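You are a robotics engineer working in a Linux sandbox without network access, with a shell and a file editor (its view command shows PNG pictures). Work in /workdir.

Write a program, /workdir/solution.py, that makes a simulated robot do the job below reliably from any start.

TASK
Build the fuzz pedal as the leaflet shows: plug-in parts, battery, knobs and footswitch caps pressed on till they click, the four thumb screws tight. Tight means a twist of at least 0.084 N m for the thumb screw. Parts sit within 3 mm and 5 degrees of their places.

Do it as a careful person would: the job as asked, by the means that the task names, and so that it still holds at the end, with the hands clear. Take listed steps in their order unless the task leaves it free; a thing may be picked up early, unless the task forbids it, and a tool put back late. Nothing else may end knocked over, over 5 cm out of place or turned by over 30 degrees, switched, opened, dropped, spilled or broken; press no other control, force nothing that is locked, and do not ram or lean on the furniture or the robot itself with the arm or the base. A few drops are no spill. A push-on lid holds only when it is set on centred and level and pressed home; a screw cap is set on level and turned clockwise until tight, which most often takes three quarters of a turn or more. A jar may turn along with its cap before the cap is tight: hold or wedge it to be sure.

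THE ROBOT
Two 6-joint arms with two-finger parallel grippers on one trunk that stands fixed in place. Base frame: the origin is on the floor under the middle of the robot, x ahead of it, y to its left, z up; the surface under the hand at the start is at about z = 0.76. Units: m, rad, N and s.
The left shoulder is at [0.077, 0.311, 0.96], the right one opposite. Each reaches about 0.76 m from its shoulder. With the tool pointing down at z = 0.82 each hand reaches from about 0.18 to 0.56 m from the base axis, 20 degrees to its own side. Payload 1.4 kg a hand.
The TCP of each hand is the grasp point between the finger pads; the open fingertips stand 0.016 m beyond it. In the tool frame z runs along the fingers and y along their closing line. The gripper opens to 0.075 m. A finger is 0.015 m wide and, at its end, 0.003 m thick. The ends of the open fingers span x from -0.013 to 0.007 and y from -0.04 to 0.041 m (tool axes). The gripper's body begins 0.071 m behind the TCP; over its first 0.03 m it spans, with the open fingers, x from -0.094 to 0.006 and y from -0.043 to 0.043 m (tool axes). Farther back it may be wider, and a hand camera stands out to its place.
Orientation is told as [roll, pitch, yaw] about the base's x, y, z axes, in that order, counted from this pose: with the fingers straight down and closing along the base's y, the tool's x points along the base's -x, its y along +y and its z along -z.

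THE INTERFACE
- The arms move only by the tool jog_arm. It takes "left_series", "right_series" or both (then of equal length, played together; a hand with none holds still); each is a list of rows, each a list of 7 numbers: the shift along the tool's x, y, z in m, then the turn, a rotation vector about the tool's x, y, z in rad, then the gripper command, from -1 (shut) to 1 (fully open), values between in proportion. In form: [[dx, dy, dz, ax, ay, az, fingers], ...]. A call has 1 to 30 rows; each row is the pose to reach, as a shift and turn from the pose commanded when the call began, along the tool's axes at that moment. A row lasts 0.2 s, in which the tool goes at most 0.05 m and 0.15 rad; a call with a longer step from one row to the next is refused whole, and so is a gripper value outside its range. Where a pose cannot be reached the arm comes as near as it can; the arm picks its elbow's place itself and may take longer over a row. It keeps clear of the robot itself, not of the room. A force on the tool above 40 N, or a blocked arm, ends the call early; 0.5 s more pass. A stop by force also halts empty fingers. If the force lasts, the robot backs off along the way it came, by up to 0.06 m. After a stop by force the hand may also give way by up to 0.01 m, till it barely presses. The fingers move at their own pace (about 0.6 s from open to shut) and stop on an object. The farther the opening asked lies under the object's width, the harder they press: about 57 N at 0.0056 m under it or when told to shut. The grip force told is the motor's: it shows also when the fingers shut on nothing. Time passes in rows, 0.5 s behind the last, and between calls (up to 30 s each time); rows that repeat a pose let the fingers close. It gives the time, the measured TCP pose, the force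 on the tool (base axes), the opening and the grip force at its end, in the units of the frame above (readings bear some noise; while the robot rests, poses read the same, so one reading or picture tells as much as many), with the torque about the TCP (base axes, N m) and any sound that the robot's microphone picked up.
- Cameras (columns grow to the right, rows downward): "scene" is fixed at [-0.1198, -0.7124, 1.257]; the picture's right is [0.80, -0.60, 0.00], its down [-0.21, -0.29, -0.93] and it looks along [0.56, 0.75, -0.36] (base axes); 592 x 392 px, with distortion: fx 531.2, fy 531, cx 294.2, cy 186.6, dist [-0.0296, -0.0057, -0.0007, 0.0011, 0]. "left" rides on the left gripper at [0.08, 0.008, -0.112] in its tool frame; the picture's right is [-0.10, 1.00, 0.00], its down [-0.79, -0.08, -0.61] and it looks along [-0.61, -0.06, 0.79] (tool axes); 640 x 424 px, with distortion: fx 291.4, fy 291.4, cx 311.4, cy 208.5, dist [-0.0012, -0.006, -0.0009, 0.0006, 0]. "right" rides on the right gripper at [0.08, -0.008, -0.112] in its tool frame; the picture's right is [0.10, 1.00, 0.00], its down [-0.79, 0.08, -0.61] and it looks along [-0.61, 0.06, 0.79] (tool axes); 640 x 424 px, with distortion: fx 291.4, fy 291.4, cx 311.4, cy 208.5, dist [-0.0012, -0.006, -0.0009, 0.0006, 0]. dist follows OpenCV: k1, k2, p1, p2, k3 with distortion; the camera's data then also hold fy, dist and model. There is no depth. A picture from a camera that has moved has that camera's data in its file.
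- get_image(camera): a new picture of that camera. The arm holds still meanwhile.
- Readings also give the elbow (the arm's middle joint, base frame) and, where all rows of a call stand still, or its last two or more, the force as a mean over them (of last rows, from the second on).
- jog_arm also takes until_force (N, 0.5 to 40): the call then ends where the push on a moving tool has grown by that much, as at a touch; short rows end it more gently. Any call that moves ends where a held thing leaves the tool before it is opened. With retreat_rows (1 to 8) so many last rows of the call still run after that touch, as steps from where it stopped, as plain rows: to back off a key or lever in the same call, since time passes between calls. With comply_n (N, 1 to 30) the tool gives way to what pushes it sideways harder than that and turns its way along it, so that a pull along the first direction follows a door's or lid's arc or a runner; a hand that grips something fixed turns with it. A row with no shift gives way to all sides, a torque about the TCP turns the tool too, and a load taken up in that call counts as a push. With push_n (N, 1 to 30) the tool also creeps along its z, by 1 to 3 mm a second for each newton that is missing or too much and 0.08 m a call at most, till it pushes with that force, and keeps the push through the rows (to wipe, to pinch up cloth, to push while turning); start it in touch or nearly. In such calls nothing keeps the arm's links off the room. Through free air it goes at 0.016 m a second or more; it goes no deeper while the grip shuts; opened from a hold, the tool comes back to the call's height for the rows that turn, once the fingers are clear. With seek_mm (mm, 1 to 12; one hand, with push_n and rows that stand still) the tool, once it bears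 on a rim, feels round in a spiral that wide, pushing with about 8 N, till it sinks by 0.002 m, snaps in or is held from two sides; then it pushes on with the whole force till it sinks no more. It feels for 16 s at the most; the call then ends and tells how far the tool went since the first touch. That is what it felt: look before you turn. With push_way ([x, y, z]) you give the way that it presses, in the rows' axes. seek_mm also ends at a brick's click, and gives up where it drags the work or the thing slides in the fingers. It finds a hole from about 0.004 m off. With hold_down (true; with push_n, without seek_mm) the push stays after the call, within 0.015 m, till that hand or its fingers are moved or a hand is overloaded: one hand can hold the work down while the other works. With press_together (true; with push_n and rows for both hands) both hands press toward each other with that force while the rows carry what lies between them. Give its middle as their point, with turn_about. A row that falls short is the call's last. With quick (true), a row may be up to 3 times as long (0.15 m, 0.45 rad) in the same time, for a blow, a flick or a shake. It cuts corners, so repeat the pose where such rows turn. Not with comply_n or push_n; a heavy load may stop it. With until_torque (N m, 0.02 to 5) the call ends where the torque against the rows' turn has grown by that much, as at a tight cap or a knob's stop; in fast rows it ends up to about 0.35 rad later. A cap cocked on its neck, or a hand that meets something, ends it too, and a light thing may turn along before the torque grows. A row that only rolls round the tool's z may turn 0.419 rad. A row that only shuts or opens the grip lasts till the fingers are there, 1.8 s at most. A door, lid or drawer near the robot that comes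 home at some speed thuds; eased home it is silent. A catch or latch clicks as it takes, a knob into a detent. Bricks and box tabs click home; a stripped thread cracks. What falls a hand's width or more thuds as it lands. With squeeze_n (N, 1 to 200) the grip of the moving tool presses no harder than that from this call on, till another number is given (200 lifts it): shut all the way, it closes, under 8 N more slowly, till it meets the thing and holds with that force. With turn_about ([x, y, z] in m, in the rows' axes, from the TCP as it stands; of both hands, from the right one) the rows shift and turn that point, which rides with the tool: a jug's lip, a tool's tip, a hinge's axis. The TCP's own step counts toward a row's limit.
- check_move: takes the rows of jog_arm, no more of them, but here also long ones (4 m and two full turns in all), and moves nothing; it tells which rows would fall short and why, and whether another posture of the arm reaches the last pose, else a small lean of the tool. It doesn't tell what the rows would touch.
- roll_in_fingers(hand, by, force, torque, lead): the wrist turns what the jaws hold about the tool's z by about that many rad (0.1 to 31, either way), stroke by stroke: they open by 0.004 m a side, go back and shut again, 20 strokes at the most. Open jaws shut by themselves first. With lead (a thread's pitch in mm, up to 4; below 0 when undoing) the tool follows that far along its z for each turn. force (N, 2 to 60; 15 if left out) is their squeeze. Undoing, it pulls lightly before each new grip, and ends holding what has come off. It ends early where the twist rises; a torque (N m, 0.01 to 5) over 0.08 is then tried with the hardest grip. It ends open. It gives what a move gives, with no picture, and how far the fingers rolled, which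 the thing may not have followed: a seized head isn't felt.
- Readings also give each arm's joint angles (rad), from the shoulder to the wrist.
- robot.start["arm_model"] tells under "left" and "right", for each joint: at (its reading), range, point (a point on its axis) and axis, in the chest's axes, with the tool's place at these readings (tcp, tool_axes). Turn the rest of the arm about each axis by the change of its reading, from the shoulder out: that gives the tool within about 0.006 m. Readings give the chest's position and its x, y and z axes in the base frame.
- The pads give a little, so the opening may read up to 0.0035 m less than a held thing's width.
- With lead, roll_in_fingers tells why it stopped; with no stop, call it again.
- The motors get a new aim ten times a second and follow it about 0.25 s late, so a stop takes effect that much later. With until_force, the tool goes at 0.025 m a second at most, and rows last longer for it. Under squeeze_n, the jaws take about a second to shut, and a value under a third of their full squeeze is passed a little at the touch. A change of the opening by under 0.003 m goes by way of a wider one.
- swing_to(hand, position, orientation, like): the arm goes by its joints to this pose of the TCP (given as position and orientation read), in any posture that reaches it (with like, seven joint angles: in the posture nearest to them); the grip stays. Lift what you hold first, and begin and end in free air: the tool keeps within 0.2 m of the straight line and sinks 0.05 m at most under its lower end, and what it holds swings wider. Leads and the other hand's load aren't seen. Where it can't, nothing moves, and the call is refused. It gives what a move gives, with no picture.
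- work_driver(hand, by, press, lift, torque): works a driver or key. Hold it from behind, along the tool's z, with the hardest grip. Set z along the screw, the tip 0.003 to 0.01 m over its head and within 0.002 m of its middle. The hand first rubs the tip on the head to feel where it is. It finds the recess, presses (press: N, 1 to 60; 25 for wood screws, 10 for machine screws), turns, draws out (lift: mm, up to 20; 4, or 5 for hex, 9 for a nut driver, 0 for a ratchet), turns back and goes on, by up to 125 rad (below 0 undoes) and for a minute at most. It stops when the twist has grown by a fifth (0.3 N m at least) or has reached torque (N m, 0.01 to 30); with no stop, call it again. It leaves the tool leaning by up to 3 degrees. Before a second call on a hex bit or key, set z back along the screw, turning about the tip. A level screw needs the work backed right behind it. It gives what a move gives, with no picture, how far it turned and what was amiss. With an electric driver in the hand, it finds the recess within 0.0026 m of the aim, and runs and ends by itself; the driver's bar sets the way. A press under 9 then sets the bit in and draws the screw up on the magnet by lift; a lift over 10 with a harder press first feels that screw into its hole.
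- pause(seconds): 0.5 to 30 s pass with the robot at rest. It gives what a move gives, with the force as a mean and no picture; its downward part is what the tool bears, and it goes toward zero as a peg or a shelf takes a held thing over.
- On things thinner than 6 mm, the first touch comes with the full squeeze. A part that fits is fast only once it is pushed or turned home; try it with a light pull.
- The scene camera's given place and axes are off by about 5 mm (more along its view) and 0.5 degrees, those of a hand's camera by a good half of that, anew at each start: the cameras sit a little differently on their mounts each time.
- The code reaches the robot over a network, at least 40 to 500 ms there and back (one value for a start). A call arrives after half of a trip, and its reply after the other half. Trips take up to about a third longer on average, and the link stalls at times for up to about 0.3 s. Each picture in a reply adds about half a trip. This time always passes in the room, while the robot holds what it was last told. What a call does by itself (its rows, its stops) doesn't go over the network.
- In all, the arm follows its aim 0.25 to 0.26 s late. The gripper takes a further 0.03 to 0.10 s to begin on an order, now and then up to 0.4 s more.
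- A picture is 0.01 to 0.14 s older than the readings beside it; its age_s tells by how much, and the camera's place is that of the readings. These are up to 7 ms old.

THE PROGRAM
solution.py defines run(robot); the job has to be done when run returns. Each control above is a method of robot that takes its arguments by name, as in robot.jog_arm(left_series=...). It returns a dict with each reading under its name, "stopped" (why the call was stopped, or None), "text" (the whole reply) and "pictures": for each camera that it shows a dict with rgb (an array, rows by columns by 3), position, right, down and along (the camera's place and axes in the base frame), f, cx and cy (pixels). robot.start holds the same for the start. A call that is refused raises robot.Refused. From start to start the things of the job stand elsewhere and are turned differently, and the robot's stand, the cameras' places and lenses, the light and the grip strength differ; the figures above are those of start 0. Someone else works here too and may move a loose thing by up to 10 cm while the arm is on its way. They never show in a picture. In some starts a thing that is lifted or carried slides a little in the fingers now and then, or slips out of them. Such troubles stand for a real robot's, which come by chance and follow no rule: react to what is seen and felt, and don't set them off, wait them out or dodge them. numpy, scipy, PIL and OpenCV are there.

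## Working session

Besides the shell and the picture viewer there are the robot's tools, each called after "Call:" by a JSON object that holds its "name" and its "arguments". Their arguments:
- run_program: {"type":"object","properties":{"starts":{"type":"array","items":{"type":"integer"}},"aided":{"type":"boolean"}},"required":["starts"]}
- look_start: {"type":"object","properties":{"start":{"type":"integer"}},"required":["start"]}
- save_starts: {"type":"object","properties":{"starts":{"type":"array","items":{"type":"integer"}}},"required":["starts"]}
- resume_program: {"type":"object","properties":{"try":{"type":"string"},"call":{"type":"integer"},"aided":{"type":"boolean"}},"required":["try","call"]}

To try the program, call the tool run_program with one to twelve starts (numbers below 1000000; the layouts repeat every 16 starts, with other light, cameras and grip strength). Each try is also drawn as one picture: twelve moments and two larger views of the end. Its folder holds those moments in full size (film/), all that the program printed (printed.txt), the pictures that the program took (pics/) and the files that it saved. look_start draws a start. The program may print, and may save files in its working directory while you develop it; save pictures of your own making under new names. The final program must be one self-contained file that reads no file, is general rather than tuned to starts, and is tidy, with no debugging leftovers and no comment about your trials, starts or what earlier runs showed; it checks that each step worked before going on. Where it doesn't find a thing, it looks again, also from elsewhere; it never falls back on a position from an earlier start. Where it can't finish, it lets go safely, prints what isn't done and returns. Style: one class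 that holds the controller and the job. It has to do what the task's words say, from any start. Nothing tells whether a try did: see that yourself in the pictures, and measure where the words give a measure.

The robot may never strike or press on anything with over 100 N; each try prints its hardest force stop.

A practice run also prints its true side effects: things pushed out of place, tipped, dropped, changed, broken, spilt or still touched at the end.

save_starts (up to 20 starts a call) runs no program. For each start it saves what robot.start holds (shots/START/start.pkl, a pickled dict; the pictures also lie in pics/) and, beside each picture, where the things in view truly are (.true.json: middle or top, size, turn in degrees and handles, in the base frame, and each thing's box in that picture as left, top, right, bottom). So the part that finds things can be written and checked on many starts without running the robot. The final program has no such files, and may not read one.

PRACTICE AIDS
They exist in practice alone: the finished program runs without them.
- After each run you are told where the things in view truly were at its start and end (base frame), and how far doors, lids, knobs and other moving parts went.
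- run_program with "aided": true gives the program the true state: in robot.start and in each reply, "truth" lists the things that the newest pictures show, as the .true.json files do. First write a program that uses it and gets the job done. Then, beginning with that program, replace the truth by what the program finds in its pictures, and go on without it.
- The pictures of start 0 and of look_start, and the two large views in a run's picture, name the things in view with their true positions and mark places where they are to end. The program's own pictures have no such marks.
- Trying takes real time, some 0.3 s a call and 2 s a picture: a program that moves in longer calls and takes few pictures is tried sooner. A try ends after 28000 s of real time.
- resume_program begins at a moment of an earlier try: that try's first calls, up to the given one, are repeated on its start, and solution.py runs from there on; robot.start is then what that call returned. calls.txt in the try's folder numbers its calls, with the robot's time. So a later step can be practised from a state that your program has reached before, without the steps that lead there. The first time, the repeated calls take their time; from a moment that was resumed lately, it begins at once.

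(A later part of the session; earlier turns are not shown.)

View /workdir/v/r2.png

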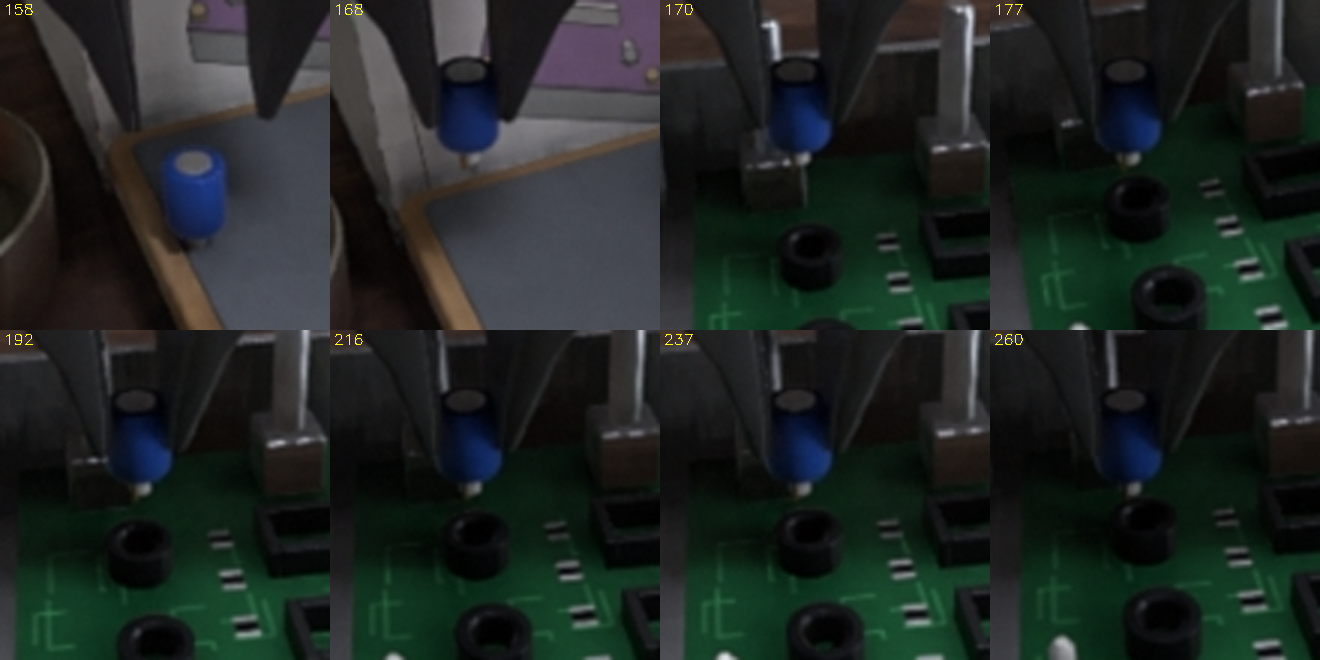

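View /workdir/v/r3.png

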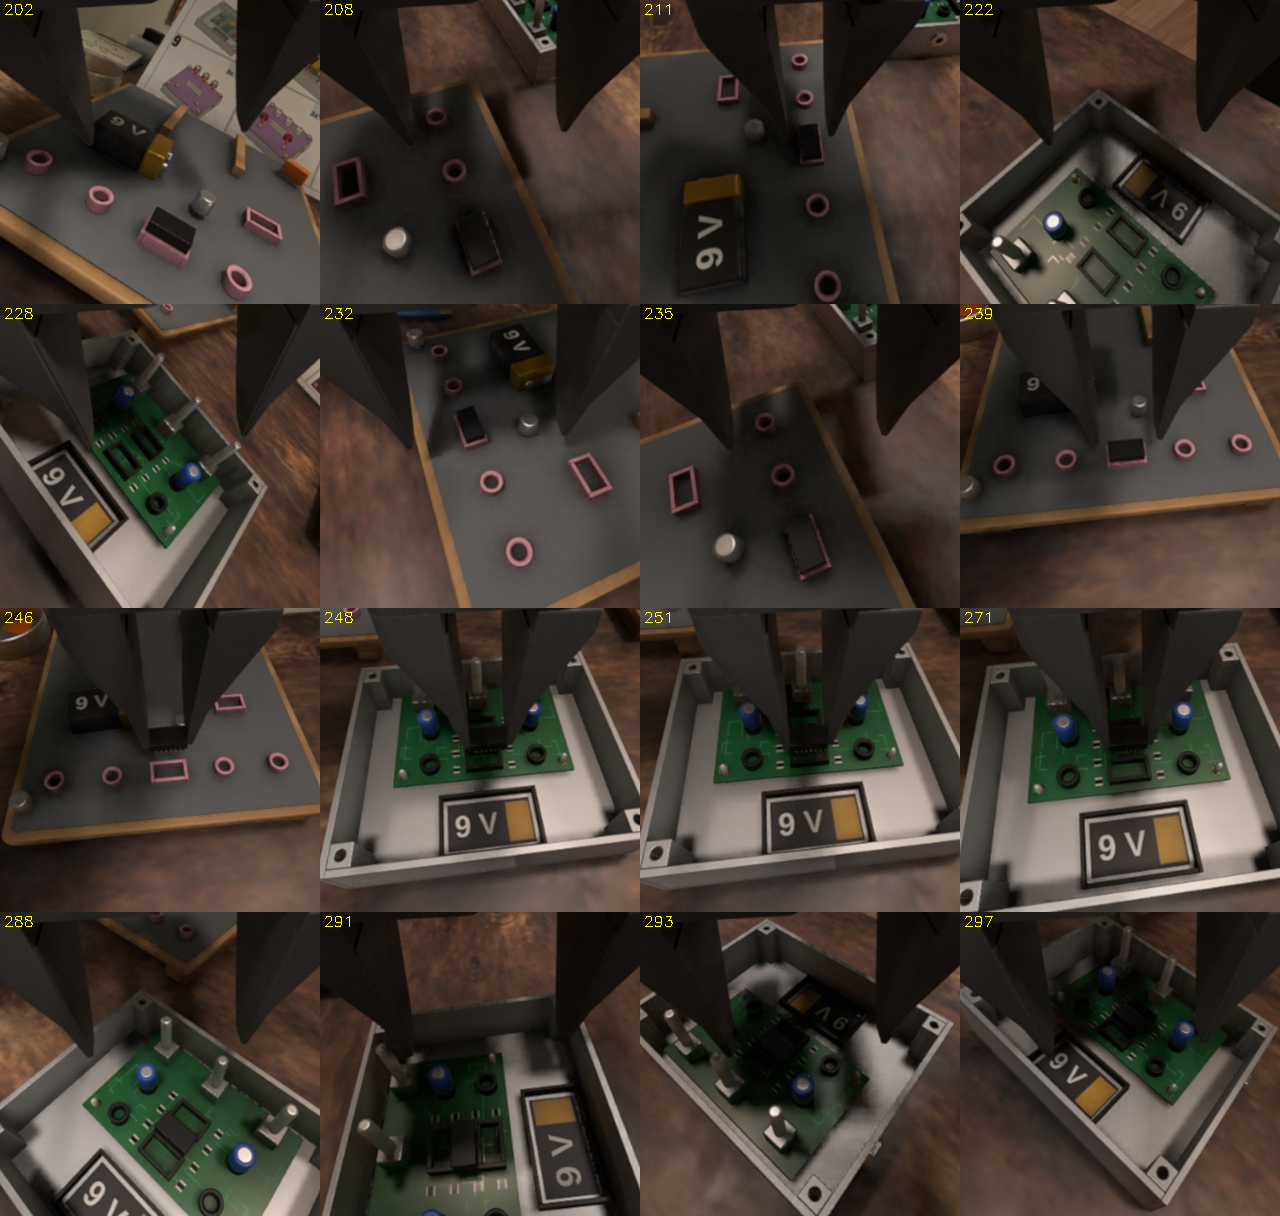

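```bash
cd /workdir && cat dev/x14.py && cat dev/steps.py && c=160,120,480,424; python3 dev/mont.py v/r4.png runs/030_start99 4 1.0 023:$c 349:$c 382:$c 385:$c 387:$c 389:$c 391:$c 393:$c
```

```text
from tr import *
def a_wind(b,r,n,h,seat,start,end,opening,**k):
    if opening==0: say(b,' wind',seat.strokes,k['squeeze_n'],'T',h.twist,'w',round(h.width*1000,1),'grip',r['right_gripper_force'],'pedal yaw',round(yaw_of(b.pedal.pose)/DEG,1),'off',v3((h.pose[:3,3]-b.around_screw(h,seat,0)[:3,3])*1000),v3(h.force))
wrapm('wind',a_wind)
def b_ch(b,h): S.loc=h.held.local.copy()
def a_ch(b,r,n,h):
    s=step_between(S.loc,h.held.local)
    if h.held.name not in DECKS and np.linalg.norm(s[:3])>0.001: say(b,'  SLID',v3(s[:3]*1000),v3(s[3:]/DEG)); snap(b,'slid',[h.held],3)
wrapm('check_hold',a_ch,b_ch)
wrapm('touch_off',lambda b,r,n,h,seat:say(b,' touched',v3(step_between(S.loc,h.held.local)[:3]*1000)))
def a_j(b,r,n,h,*a,**k):
    if k.get('squeeze_n')==7: say(b,'  soft',round(h.width*1000,1),r[h.side+'_gripper_force'],v3(h.force))
wrapm('jog',a_j)
wrapm('proposals',lambda b,r,n,t,*a:say(b,'props',t.name,' | '.join(f'{f.merit:.0f} v{f.vote:.2f} {v3(f.spot[:2]*1000)} t{tilt_of(f.pose)/DEG:.0f}' for f in r[:4])))
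def b_inspect(b,h,t): S.near={id(o):o.pose.copy() for o in h.parts if o.pose is not None and o is not t}
def a_inspect(b,r,n,h,t):
    for o in h.parts:
        if id(o) in S.near and not o.fitted:
            s=step_between(S.near[id(o)],o.pose)
            if np.linalg.norm(s[:3])>0.002: say(b,'  neighbour',o.name,v3(s[:3]*1000),v3(s[3:]/DEG))
wrapm('inspect',a_inspect,b_inspect)

def run(robot):
    b=PedalBuilder(Logged(robot))
    try: b.build()
    finally:
        print(*OUT,sep=', '); LOG[0].flush()
        print(*[l.strip() for l in open('log.txt') if re.search('Setback|Not done|is built|crack|thud',l)][:10],sep=' | ')
import sys,re
d=sys.argv[1]; k=int(sys.argv[2]); full=len(sys.argv)>3
n=-1
for l in open(d+'/log.txt'):
    if '=====' in l: n+=1
    if n==k and (full or not re.search(r' push (7|10|13|1) | lined |down .*\] \[.*-\d\.\d\]$',l)): print(l.rstrip()[:175])
```

View /workdir/v/r4.png

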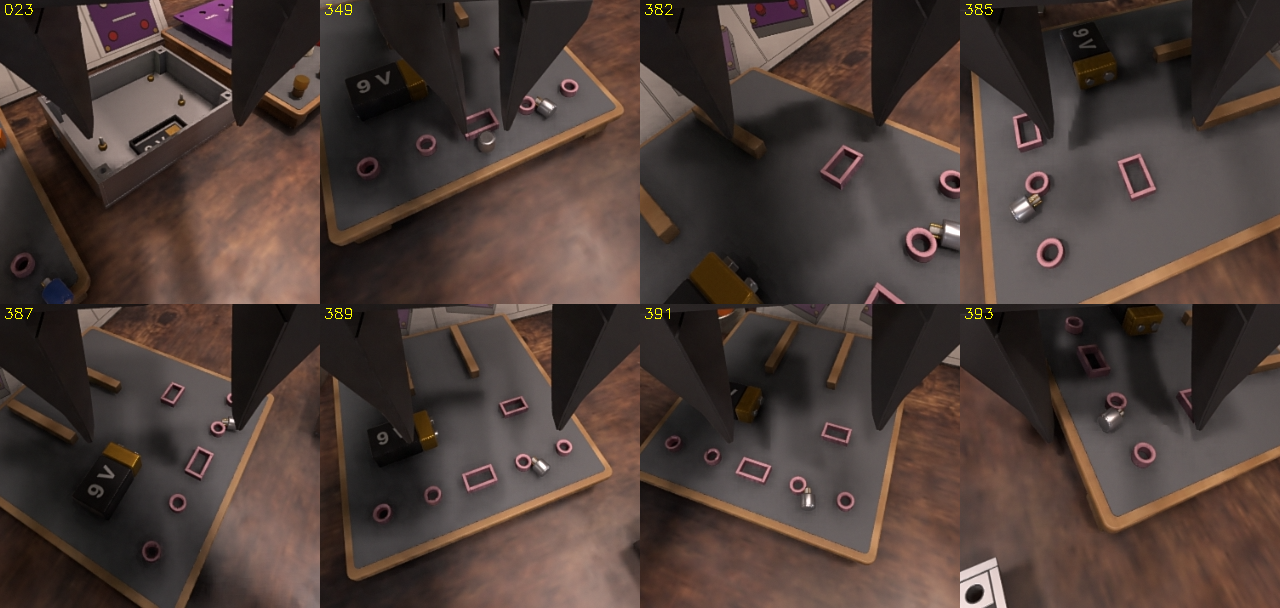

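```bash
cd /workdir && cat dev/u8.py; cat dev/tr.py; cat src/c_kit.py | sed -n '/^HANDLES/,$p'
```

```text
import sys,glob,re,time
sys.path.insert(0,'/workdir/dev')
from runner import *
def load(f):
    b=pickle.load(open('/workdir/runs/'+f,'rb')); b.shapes=make_shapes()
    for t in b.things: t.shape=b.shapes[t.name]
    return b
def chain(b,h,t,goals):
    out=[]
    for k in range(5):
        t0=time.process_time()
        try: g=b.plan(h,t,goals)
        except Setback as e: return out+[str(e)[:25]]
        T=t.pose@g.tool; P2=g.place@g.tool
        out.append(f"{'SEAT' if g.direct else 'rest'} {(g.place[:2,3]*1000).round()} t{tilt_of(g.place)/DEG:.0f} l{np.arccos(min(1,-T[2,2]))/DEG:.0f}/{np.arccos(min(1,-P2[2,2]))/DEG:.0f} w{g.width*1000:.0f} {time.process_time()-t0:.0f}s")
        if g.direct: return out
        p=g.place
        if 100<tilt_of(p)/DEG<130:
            R=turn(-unit(np.cross(UP,p[:3,2]))*TIPPING)@p[:3,:3]; m=apply(p,t.shape.middle); low=apply(p,t.shape.skin)[:,2].min()
            p=frame(m-R@t.shape.middle,R); p[2,3]+=low-apply(p,t.shape.skin)[:,2].min()
        b.put(t,b.table,p,doubt(1,1,1,1))
    return out
def place(b,t,xy,R):
    t.pose=None
    p=frame(np.r_[xy,0],R); p[2,3]=b.ground(np.array([[*xy,0]]),t)[0]-apply(p,t.shape.skin)[:,2].min(); b.put(t,b.table,p,doubt(1,1,1,1))
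if __name__=='__main__':
  if sys.argv[1]=='r':
    for n in (595,924):
        b=load(f'029_start93/pl{n}.pkl'); t,a=b.planned; print(n,chain(b,b.right,t,*a),flush=True)
    for name in ('screw','knob','cap'):
      for k,seat in enumerate([s for s in b.outer if s.name==name][:4 if name=='screw' else 1]):
        t=[p for p in b.right.parts if p.name==name][0]
        place(b,t,(0.42,-0.24),TOOL_DOWN); print(name,k,chain(b,b.right,t,[seat.base.pose@p for p in seat.places]),flush=True)
  else:
    for name,ck in (('capacitor',80),('transistor',251),('chip',160),('relay',198)):
      for xy in ((0.41,0.15),(0.51,0.17)):
        b=load(f'029_start93/ck{ck}.pkl'); t=[p for p in b.left.parts if p.name==name][0]; seat=[s for s in b.inner if s.name==name][0]
        place(b,t,xy,TOOL_DOWN); print(name,xy,chain(b,b.left,t,[seat.base.pose@p for p in seat.places]),flush=True)
"""tracing wrappers (dev only)"""
from runner import *
import re
P=PedalBuilder
def N(b): return getattr(b.robot,'n',0)
LOG=[None]
def say(b,*a):
    if LOG[0] is None: LOG[0]=open('log.txt','w') if isinstance(b.robot,Logged) else sys.stdout
    print(f'{N(b):4d}',*a,file=LOG[0],flush=True)
def checkpoint(b,label=''):
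    if isinstance(b.robot,Logged): freeze(b,f'ck{b.robot.n}.pkl'); say(b,'CK',label)
prog.print=lambda *a: (print(*a,file=LOG[0] or sys.stdout,flush=True))
def v3(x): return '['+' '.join(f'{c:.1f}' for c in x)+']'
def mi(b,seat,t):
    if getattr(seat,'place',None) is None or t is None or t.pose is None: return ''
    e=b.miss(seat,t); return v3(e[:3]*1000)+v3(e[3:]/DEG)
def fs(v,t):
    f=v.fits.get(id(t)); return f'{t.name} s{f.support:.2f} n{f.count} u{getattr(f,"surprise",0):.1f}' if f else t.name+' unseen'
def snap(b,tag,things,scale=2.5,pad=40):
    if isinstance(b.robot,Logged):
        try: cv2.imwrite(f'p{N(b):04d}{tag}.jpg',overlay(b,b.views[-1],things,scale=scale,box='auto',pad=pad))
        except Exception as e: print('snap',e)
def wrapm(name,after=None,before=None):
    f=getattr(P,name,None)
    if f is None: return
    def g(b,*a,**k):
        n=N(b)
        if before: before(b,*a,**k)
        r=f(b,*a,**k)
        if after: after(b,r,n,*a,**k)
        return r
    g.__name__=name; setattr(P,name,g)
S=Record(seat=None,detail=False,fits=None)
def a_cand(b,r,n,t,views,*a):
    if isinstance(b.robot,Logged) and (not r or r[0].merit<17): freeze(b,f'ca{N(b)}_{t.name}.pkl',(t,views,a))
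    S.fits=r; say(b,'cand',t.name,' | '.join(f'{f.merit:.0f} s{f.support:.2f} c{f.tinted:.2f} {v3(f.pose[:3,3]*1000)} t{tilt_of(f.pose)/DEG:.0f}' for f in r[:1]),[round(f.merit) for f in r[1:4]])
wrapm('candidates',a_cand)
def a_plan(b,g,n,h,t,*a,**k):
    T=t.pose@g.tool; P2=g.place@g.tool; say(b,'plan',t.name,'direct' if g.direct else 'REST '+ps(g.place),'contact',v3(g.contact*1000),'w',round(g.width*1000,1),'lean',round(np.arccos(min(1,-T[2,2]))/DEG),round(np.arccos(min(1,-P2[2,2]))/DEG),'room',round(g.room*1000))
wrapm('plan',a_plan,lambda b,h,t,*a:(setattr(b,'planned',(t,a)),freeze(b,f'pl{N(b)}.pkl')) if isinstance(b.robot,Logged) and tilt_of(t.pose)>0.2 else 0)
def a_grip(b,r,n,h,t,g): say(b,'gripped',round(h.width*1000,1),'pre:',fs(b.views[-1],t),'calls',N(b)-n)
wrapm('grip',a_grip)
def a_lift(b,r,n,h,*a): say(b,'lifted',round(h.width*1000,1),fs(b.views[-1],h.held),v3(h.held.local[:3,3]*1000)); snap(b,'lift',[h.held],3)
wrapm('lift',a_lift)
def a_aim(b,r,n,h): v=b.views[-1]; seat=S.seat; say(b,' aim',r,fs(v,seat.base),fs(v,h.held) if h.held.name in DECKS else '',mi(b,seat,h.held)); snap(b,'aim',[h.held,seat.base],2)
wrapm('aim',a_aim)
wrapm('line_up',lambda b,r,n,h,seat,rise,*a:say(b,' lined',N(b)-n,mi(b,seat,h.held)))
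def b_enter(b,h,seat): S.seat=seat; S.detail=True
wrapm('enter',lambda b,r,n,h,seat:say(b,'ENTERED',seat.name),b_enter)
def sound(r): return ' '.join(l for l in r['text'].split('\n') if not re.match(r'(clock|(left|right)(_| joints)|chest|truth)',l))[:200]
def a_glide(b,r,n,h,*a,**k):
    if S.detail and h.held is not None and k.get('learning')==0 and a[0][2,3]<h.pose[2,3]+0.002: say(b,'  down',mi(b,S.seat,h.held),v3(h.force))
wrapm('glide',a_glide)
wrapm('push',lambda b,r,n,h,p,f:say(b,'  push',round(np.linalg.norm(f[-1])),mi(b,S.seat,h.held) if h.held else v3(h.pose[:3,3]*1000),v3(h.force)))
def a_jog(b,r,n,h,*a,**k):
    if sound(r) or r['stopped']: say(b,'  !!',r['stopped'],sound(r))
wrapm('jog',a_jog)
def b_let(b,*a): S.detail=False
wrapm('let_go',None,b_let)
def a_tour(b,r,n,h,tools,*ts):
    for t in ts:
        if r: say(b,'tour',' ; '.join(fs(v,t) for v in r),mi(b,S.seat,t) if S.seat is not None and S.seat.thing is t else ps(t.pose)); snap(b,'tour',[t],3)
wrapm('tour',a_tour)
wrapm('sits',lambda b,r,n,h,seat,hh:(say(b,'sits',r,mi(b,seat,seat.thing),' ; '.join(fs(v,seat.thing) for v in b.views[-2:])),snap(b,'sits',[seat.thing],2)))
wrapm('read_pointer',lambda b,r,n,t,*a:say(b,'pointer',r,round(yaw_of(t.pose)/DEG,1)))
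wrapm('find_outline',lambda b,r,n,t,*a:say(b,'outline',t.name,r,ps(t.pose) if r else ''))
wrapm('press_home',lambda b,r,n,*a:say(b,'PRESS_HOME',r))
wrapm('inspect',lambda b,r,n,h,t:snap(b,'insp',[t] if r else [],3) if r else say(b,'NOT THERE'))

def b_insist(b,step,h,*a):
    S.t0=N(b); S.detail=False; say(b,'=====',step.__name__,h.side,a[0].name if a else '',f'cpu {time.process_time():.0f}')
OUT=[]
def a_insist(b,r,n,step,h,*a):
    OUT.append(f"{a[0].name[:4] if a and step.__name__!='tighten' else step.__name__[:5]} {N(b)-n}{'' if r else ' FAILED'}")
    if isinstance(b.robot,Logged): freeze(b,f'ck{b.robot.n}.pkl')
wrapm('insist',a_insist,b_insist)
wrapm('recover',None,lambda b,h:say(b,'RECOVER',h.held.name if h.held else None,round(h.width*1000,1)))
def truth(b,name,near):
    T=[t for t in (b.robot.truth or []) if name in t['name']] if isinstance(b.robot,Logged) else []
    T=sorted(T,key=lambda t:np.linalg.norm(np.array(t['centre'])-near))
    return f"{T[0]['centre']} yaw {T[0]['yaw']} tilt {T[0]['tilt']}" if T and np.linalg.norm(np.array(T[0]['centre'])-near)<0.04 else '-'
HANDLES = {
    "enclosure": [((-57.5, 0, 27), (1.5, 4, 8), "x"), ((-25, 71, 27), (4, 1.5, 8), "y"), ((-25, -71, 27), (4, 1.5, 8), "y")],
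    "board": [((22.6, 0, 5.5), (5.7, 5.7, 5.5), "xy")], "battery": [((0, 0, 8.5), (12.7, 24.3, 8.5), "xy")],
    "panel": [((0, 0, 10), (3, 30, 10), "xy")], "pedal": [((0, 0, 10), (3, 30, 10), "xy")],
    "chip": [((0, 0, 8.45), (5.35, 9.85, 2.75), "xy")], "relay": [((0, 0, 11.45), (5.35, 9.85, 5.75), "xy")],
    "capacitor": [((0, 0, 11.85), (0, 5.3, 6.25), "round"), ((0, 0, 9.05), (2, 9.05, 2), "ends")],
    "transistor": [((0, 0, 9.75), (0, 4.85, 4.2), "round"), ((0, 0, 7.1), (2, 7.1, 2), "ends")],
    "screw": [((0, 0, 13.85), (0, 6.3, 4.25), "round"), ((0, 0, 9.05), (1.6, 9.05, 1.6), "ends")],
    "knob": [((0, 0, 8.6), (0, 10.2, 8.6), "round"), ((0, 0, 8.65), (6, 8.65, 6), "ends")],
    "cap": [((0, 0, 5.5), (0, 10.8, 5.5), "round"), ((0, 0, 5.5), (6.5, 5.5, 6.5), "ends")]}
HANDLE_YAWS = {"x": (90, 270), "y": (0, 180), "xy": (0, 90, 180, 270), "round": (0,), "ends": (0, 180)}


@functools.cache
def grips_for(name):
    """The tool's poses in the thing's frame that pinch a handle, each with its width, firmness and middle of contact.

    They hold just as well after each of the spins about a round thing's axis.
    """
    poses, widths, firmness, contacts = [], [], [], []
    for middle, half, axes in HANDLES[name]:
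        most = 60 if name in DECKS else 0 if axes == "ends" else 180
        for yaw in HANDLE_YAWS[axes]:
            across, width = half[1::-1] if yaw % 180 else half[:2]
            face = np.array(list(itertools.product(np.linspace(-across, across, 13 if across else 1), [0],
                                                   np.linspace(-half[2], half[2], 25))))
            leans, us, zs = np.reshape(np.meshgrid(np.arange(-most, most + 1, 7.5 if across else 2.5),
                                                   np.arange(-4, 5, 2 if across else 1),
                                                   np.arange(-half[2] - 3, half[2] + 4, max(half[2] / 4.5, 1))), (3, -1))
            rotations = leaning(0 * leans, leans * DEG)
            origins = np.c_[us, 0 * us, zs] - rotations @ (2, 0, FINGER_END - 4)
            x, _, z = np.moveaxis((face - origins[:, None]) @ rotations, -1, 0)
            touching = (z < FINGER_END - 0.8) & (z > -10) & (x < 6.4) & (x > np.maximum(-12, 0.7 * (z - FINGER_END) - 4.3))
            weights = touching / (touching.sum(1, keepdims=True) + 1e-9)
            centres = weights @ face
            spreads = np.sqrt((weights * np.square(face - centres[:, None]).sum(2)).sum(1))
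            good = spreads > 1.0
            place = frame(np.array(middle) * MM, (ON_END if axes == "ends" else np.eye(3)) @ about_z(yaw * DEG))
            poses.append(place @ frame(origins[good] * MM, rotations[good]))
            widths.append(np.full(good.sum(), 2 * width * MM))
            askew = np.abs(centres[:, 0]) / 8 if across else np.square(((weights * x).sum(1) - 0.5) / 5)
            firmness.append((np.minimum(spreads / 3, 1.2) - askew - (axes == "ends"))[good])
            contacts.append(apply(place, centres[good] * MM))
    return Record(poses=np.vstack(poses), widths=np.hstack(widths), firmness=np.hstack(firmness), contacts=np.vstack(contacts),
                  spins=frame(rotation=about_z(np.arange(0, 360, 15 if HANDLES[name][0][2] == "round" else 360) * DEG)))
```

```bash
cd /workdir && cat src/f_move.py
```

```text
    # ------------------------------------------------------------ moving
    # Goals are true poses of the tool. Each motor is sent past its goal by a lead, which its friction eats up.

    def reading_at(self, hand, pose):
        true = joints_for(hand.arm, pose)
        return true - self.joint_errors(hand, true) @ self.estimate[hand.slot]

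    def jog(self, hand, commands, opening=None, **options):
        """Sends the motors through these poses, as they read them, and gives the last reply."""
        hand.opening = hand.opening if opening is None else opening
        grip = float(np.clip(2 * hand.opening / WIDEST - 1, -1, 1))
        poses = []
        for start, end in zip([hand.command, *commands], commands):
            step = step_between(start, end)
            count = int(max(np.linalg.norm(step[:3]) / 0.048, np.linalg.norm(step[3:]) / 0.145)) + 1
            poses += list(nudged(start, np.outer(np.arange(1, count + 1) / count, step)))
        while poses:
            chunk, poses = poses[:30], poses[30:]
            rows = [[*step_between(np.eye(4), inverse(hand.command) @ pose).tolist(), grip] for pose in chunk]
            reply = self.robot.jog_arm(**{hand.side + "_series": rows}, **options)
            self.note(reply)
            hand.command = chunk[-1]
            if reply["stopped"] or "push_n" in options or "out of reach" in reply["text"]:
                hand.adrift = True
                break
        return reply

    def follow(self, hand, readings, opening=None, least=LEAST_JOINT_STEP, learning=0.3, **options):
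        """Leads the joints through these readings; after a move in free air it learns the lead that they needed."""
        if hand.adrift:
            self.regain(hand)
        commands, here, ways, run = [], hand.joints, np.zeros(6, int), np.zeros(6)
        for reading in readings:
            step = np.where(np.abs(reading - here) > least, reading - here, 0)
            run = np.where(run * step < 0, 0, run) + step
            here, ways = here + step, np.sign(run).astype(int)
            lead = np.choose(ways + 1, [hand.lead[0], hand.lead.mean(0), hand.lead[1]])
            commands.append(tool_pose(hand.arm, here + lead))
        hand.trail = np.where(ways, here - run, hand.joints)
        reply = self.jog(hand, commands + commands[-1:] * 2, opening, **options)
        if not hand.adrift:
            for joint in np.nonzero(np.abs(run) > LEAST_JOINT_STEP / 2)[0]:
                surplus = np.clip(hand.joints[joint] - here[joint], -JOINT_FRICTION[joint], JOINT_FRICTION[joint])
                hand.lead[(ways[joint] + 1) // 2, joint] -= learning * surplus
        return reply

    def glide(self, hand, goal, opening=None, pace=0.012, **options):
        """Takes the tool straight to the goal, by that much a row."""
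        step = step_between(hand.pose, goal)
        count = int(max(np.linalg.norm(step[:3]) / pace, np.linalg.norm(step[3:]) / (5 * pace))) + 1
        poses = nudged(hand.pose, np.outer(np.arange(1, count + 1) / count, step))
        return self.follow(hand, [self.reading_at(hand, pose) for pose in poses], opening, **options)

    def settle(self, hand, goal, tolerance, point=None, tries=12):
        """Brings a point that rides on the tool to where the goal has it, by few joints; it asks less with each try."""
        choices = np.array(list(itertools.product((0.0, 1.0), repeat=6)))[1:]
        for attempt in range(tries):
            spot = apply(hand.pose, (0, 0, 0) if point is None else point)
            miss = carried(spot - hand.pose[:3, 3]) @ step_between(hand.pose, goal) / tolerance
            if np.abs(miss).max() < 1 + 0.25 * max(attempt - 1, 0):
                return
            rates = arm_jacobian(hand.arm, hand.true, spot) / tolerance[:, None] * choices[:, None]
            steps = np.linalg.pinv(rates, 1e-3) @ miss
            costs = (np.square(miss - (rates @ steps[..., None])[..., 0]).sum(1)
                     + np.square(rates * LEAST_JOINT_STEP).sum(axis=(1, 2)))
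            self.follow(hand, [hand.joints + steps[costs.argmin()]], least=1e-5, learning=0.7)

    def bodies(self, hand, pose):
        """The shapes that move with the hand, each with its pose when the tool has this one."""
        riders = [thing for thing in self.things if thing.pose is not None and thing.parent is hand]
        return [(hand.shape, pose)] + [(thing.shape, pose @ thing.local) for thing in riders]

    def lowest(self, hand, pose):
        return min(apply(place, np.vstack(shape.corners))[:, 2].min() for shape, place in self.bodies(hand, pose))

    def raised(self, hand, pose):
        """The pose lifted over everything on the table, and drawn in as far as the arm's reach asks."""
        pose = shifted(pose, UP * max(self.table.pose[2, 3] + HEADROOM - self.lowest(hand, pose), 0))
        while joints_for(hand.arm, pose)[2] < 0.35:
            pose = shifted(pose, unit((hand.arm.base - pose[:3, 3]) * [1, 1, 0]) * 3 * MM)
        return pose

    def travel(self, hand, goal, opening=None):
        """Takes the tool to the goal by way of free air, once the other hand is out of the way."""
        other = self.right if hand is self.left else self.left
        self.park(other)
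        self.fly(hand, goal, opening)

    def fly(self, hand, goal, opening=None):
        """Lifts the tool, sets the fingers up there, crosses over and comes down on the goal."""
        def rise(low, high, shares):
            step = step_between(low, high)
            return [nudged(low, step * share) for share in shares if step[2] > 4 * MM]

        start, end = (joints_for(hand.arm, self.raised(hand, pose)) for pose in (hand.pose, goal))
        span = np.linalg.norm(step_between(hand.pose, goal)[:3]) / 0.035
        shares = np.linspace(0, 1, int(max(span, np.abs(end - start).max() / 0.12)) + 2)
        across = [self.raised(hand, tool_pose(hand.arm, start + (end - start) * share)) for share in shares]
        up = rise(hand.pose, across[0], (0.1, 0.3, 0.6, 0.9, 1))
        down = rise(goal, across[-1], (0.9, 0.6, 0.35, 0.15, 0.05)) + [goal]
        legs = [(up + across + down, None)] if opening in (None, hand.opening) else [(up, None), (across + down, opening)]
        for poses, width in legs:
            stopped = poses and self.follow(hand, [self.reading_at(hand, pose) for pose in poses], width)["stopped"]
            if stopped:
                raise Setback(stopped)

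    def regain(self, hand):
        """After a call that moved the tool by itself: tells the motors afresh where it is to be."""
        read = hand.read
        angles = Rotation.from_matrix(read[:3, :3] @ TOOL_DOWN).as_euler("xyz")
        self.note(self.robot.swing_to(hand=hand.side, position=read[:3, 3].tolist(), orientation=angles.tolist(),
                                      like=hand.motors))
        hand.command, hand.adrift = read, False

    def relax(self, hand, opening=None):
        """Takes the load off the joints where they are."""
        return self.follow(hand, [hand.joints], opening)

    def push(self, hand, point, forces):
        """Leans on the point, where the tool is in touch, with each of these forces in turn."""
        if hand.adrift:
            self.regain(hand)
        give = arm_jacobian(hand.arm, hand.true, point)[:3].T / JOINT_STIFFNESS[:, None]
        return self.jog(hand, [tool_pose(hand.arm, hand.joints + hand.lead.mean(0) + give @ force) for force in forces])

    def park(self, hand):
        rest = frame(hand.arm.base + (0.24, np.sign(hand.arm.base[1]) * 0.1, 0), TOOL_DOWN)
        if np.linalg.norm(rest[:3, 3] - hand.pose[:3, 3]) > 0.1:
            self.fly(hand, rest)

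    def viewpoint(self, hand, point, bearing=0.0, distance=0.16, lean=0.0):
        """A pose in free air from which the camera sees the point between the fingers, turned by the bearing."""
        azimuth = np.arctan2(*(point - hand.arm.base)[1::-1])
        for lean in np.arange(lean, 46 * DEG, 2 * DEG):
            rotation = leaning(azimuth, lean) @ about_z(-bearing)
            sight = rotation @ SIGHT_LINE
            pose = frame(point - sight * distance - rotation @ hand.mount[:3, 3], rotation)
            pose = shifted(pose, sight * max(self.table.pose[2, 3] + HEADROOM - self.lowest(hand, pose), 0) / sight[2])
            if joint_room(hand.arm, joints_for(hand.arm, pose)) > 0.06:
                return pose
        return self.raised(hand, pose)
```

```bash
cd /workdir && grep '=====' runs/029_start83/log.txt | head -11; cat > dev/u9.py <<'E'
from u8 import *
import re
ns=[int(l.split()[0]) for l in open('/workdir/runs/029_start83/log.txt') if '=====' in l]
b=load(f'029_start83/ck{ns[8]}.pkl'); h=b.left
t=[p for p in h.parts if p.name=='transistor' and not p.fitted][0]; seat=[s for s in b.inner if s.name=='transistor'][1]
print(ps(h.tray.pose), len(h.tray.shape.corners))
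for c in h.tray.shape.corners:
    p=apply(h.tray.pose,c); print(((p.min(0)+p.max(0))/2*1000).round(),((p.max(0)-p.min(0))*1000).round(),end='; ')
print()
ring=min((apply(h.tray.pose,c).mean(0) for c in h.tray.shape.corners),key=lambda p:np.linalg.norm(p[:2]-(0.489,0.144)))
goals=[seat.base.pose@p for p in seat.places]
for az in (55,40,70):
  for off in ((-7,-10),(-8,-11),(-6,-9)):
    R=about_z(az*DEG)@about_y(-90*DEG)
    xy=ring[:2]+np.array(off)*MM-(R@t.shape.middle)[:2]
    place(b,t,xy,R)
    grips,maps=grips_for(t.name),b.height_maps(t); starts=shifted(t.pose,UP*0.5*MM)@grips.spins
    info=[]
    for room,om in ((9*MM,b.height_maps()),(6*MM,maps),(3*MM,maps)):
        tk=(b.rate_places(h,grips,True,starts,maps,room,om)+grips.firmness).max(0); ok=np.isfinite(tk)
        le=np.degrees(np.arctan2(grips.poses[ok,0,2],-grips.poses[ok,2,2]))
        info.append(f'{ok.sum()} {np.unique((le/15).round()*15)}')
    print(az,off,info,chain(b,h,t,goals),flush=True)
E
cd dev && time python3 u9.py
```

```text
   0 ===== survey left  cpu 1
  16 ===== fetch_pedal left  cpu 48
  46 ===== install left board cpu 52
  88 ===== install left capacitor cpu 54
 147 ===== install left capacitor cpu 90
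 180 ===== install left chip cpu 98
 261 ===== install left relay cpu 134
 297 ===== install left transistor cpu 137
 330 ===== install left transistor cpu 145
 367 ===== install left battery cpu 154
 408 ===== survey right  cpu 157
[565.23 182.28 785.38] yaw 0.1 tilt 0.1 9
[565. 182. 772.] [210. 191.  26.]; [492. 182. 788.] [14. 23.  5.]; [541. 134. 788.] [14. 23.  5.]; [492. 148. 788.] [11. 11.  5.]; [492. 114. 788.] [11. 11.  5.]; [621. 152. 790.] [72.  8. 10.]; [492. 216. 788.] [11. 11.  5.]; [492. 250. 788.] [11. 11.  5.]; [621. 212. 790.] [72.  8. 10.]; 
55 (-7, -10) ['736 [-120. -105.  -90.  -75.  -60.   60.   75.   90.  105.  120.]', '745 [-120. -105.  -90.  -75.  -60.   60.   75.   90.  105.  120.]', '745 [-120. -105.  -90.  -75.  -60.   60.   75.   90.  105.  120.]'] ['rest [375. 193.] t90 l2/2 w10 10s', 'rest [510. 205.] t0 l35/55 w10 10s', 'SEAT [358.  50.] t1 l0/1 w10 3s']
55 (-8, -11) ['851 [-120. -105.  -90.  -75.  -60.   60.   75.   90.  105.  120.]', '857 [-120. -105.  -90.  -75.  -60.   60.   75.   90.  105.  120.]', '857 [-120. -105.  -90.  -75.  -60.   60.   75.   90.  105.  120.]'] ['rest [375. 193.] t90 l0/0 w10 10s', 'rest [510. 205.] t0 l35/55 w10 10s', 'SEAT [358.  50.] t1 l0/1 w10 3s']
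55 (-6, -9) ['614 [-120. -105.  -90.  -75.  -60.   60.   75.   90.  105.  120.]', '623 [-120. -105.  -90.  -75.  -60.   60.   75.   90.  105.  120.]', '623 [-120. -105.  -90.  -75.  -60.   60.   75.   90.  105.  120.]'] ['rest [375. 193.] t90 l0/0 w10 11s', 'rest [510. 205.] t0 l35/55 w10 11s', 'SEAT [358.  50.] t1 l0/1 w10 3s']
40 (-7, -10) ['438 [-105.  -90.  -75.  -60.  -45.   60.   75.   90.]', '443 [-105.  -90.  -75.  -60.  -45.   60.   75.   90.]', '443 [-105.  -90.  -75.  -60.  -45.   60.   75.   90.]'] ['rest [375. 193.] t90 l2/2 w10 11s', 'rest [510. 205.] t0 l35/55 w10 11s', 'SEAT [358.  50.] t1 l0/1 w10 4s']
40 (-8, -11) ['545 [-105.  -90.  -75.  -60.  -45.   60.   75.   90.]', '553 [-105.  -90.  -75.  -60.  -45.   60.   75.   90.]', '553 [-105.  -90.  -75.  -60.  -45.   60.   75.   90.]'] ['rest [375. 193.] t90 l2/2 w10 11s', 'rest [510. 205.] t0 l35/55 w10 12s', 'SEAT [358.  50.] t1 l0/1 w10 3s']
40 (-6, -9) ['328 [-105.  -90.  -75.  -60.  -45.   60.   75.   90.]', '334 [-105.  -90.  -75.  -60.  -45.   60.   75.   90.]', '334 [-105.  -90.  -75.  -60.  -45.   60.   75.   90.]'] ['rest [375. 193.] t90 l2/2 w10 11s', 'rest [510. 205.] t0 l35/55 w10 11s', 'SEAT [358.  50.] t1 l0/1 w10 4s']
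70 (-7, -10) ['544 [-120. -105.  -90.  -75.  -60.   60.   75.   90.  105.  120.  135.]', '641 [-120. -105.  -90.  -75.  -60.   60.   75.   90.  105.  120.  135.]', '683 [-120. -105.  -90.  -75.  -60.   60.   75.   90.  105.  120.  135.]'] ['rest [375. 193.] t90 l3/2 w10 11s', 'rest [510. 205.] t0 l35/55 w10 11s', 'SEAT [358.  50.] t1 l0/1 w10 4s']
70 (-8, -11) ['602 [-120. -105.  -90.  -75.  -60.  -45.   60.   75.   90.  105.  120.  135.]', '728 [-120. -105.  -90.  -75.  -60.  -45.   60.   75.   90.  105.  120.  135.]', '812 [-120. -105.  -90.  -75.  -60.  -45.   60.   75.   90.  105.  120.  135.]'] ['rest [375. 193.] t90 l3/2 w10 11s', 'rest [510. 205.] t0 l35/55 w10 11s', 'SEAT [358.  50.] t1 l0/1 w10 4s']
70 (-6, -9) ['535 [-120. -105.  -90.  -75.  -60.   60.   75.   90.  105.  120.  135.]', '580 [-120. -105.  -90.  -75.  -60.   60.   75.   90.  105.  120.  135.]', '627 [-120. -105.  -90.  -75.  -60.   60.   75.   90.  105.  120.  135.]'] ['rest [375. 193.] t90 l3/2 w10 11s', 'rest [510. 205.] t0 l35/55 w10 12s', 'SEAT [358.  50.] t1 l0/1 w10 4s']
real	3m55.599s
user	3m47.973s
sys	0m6.182s
```

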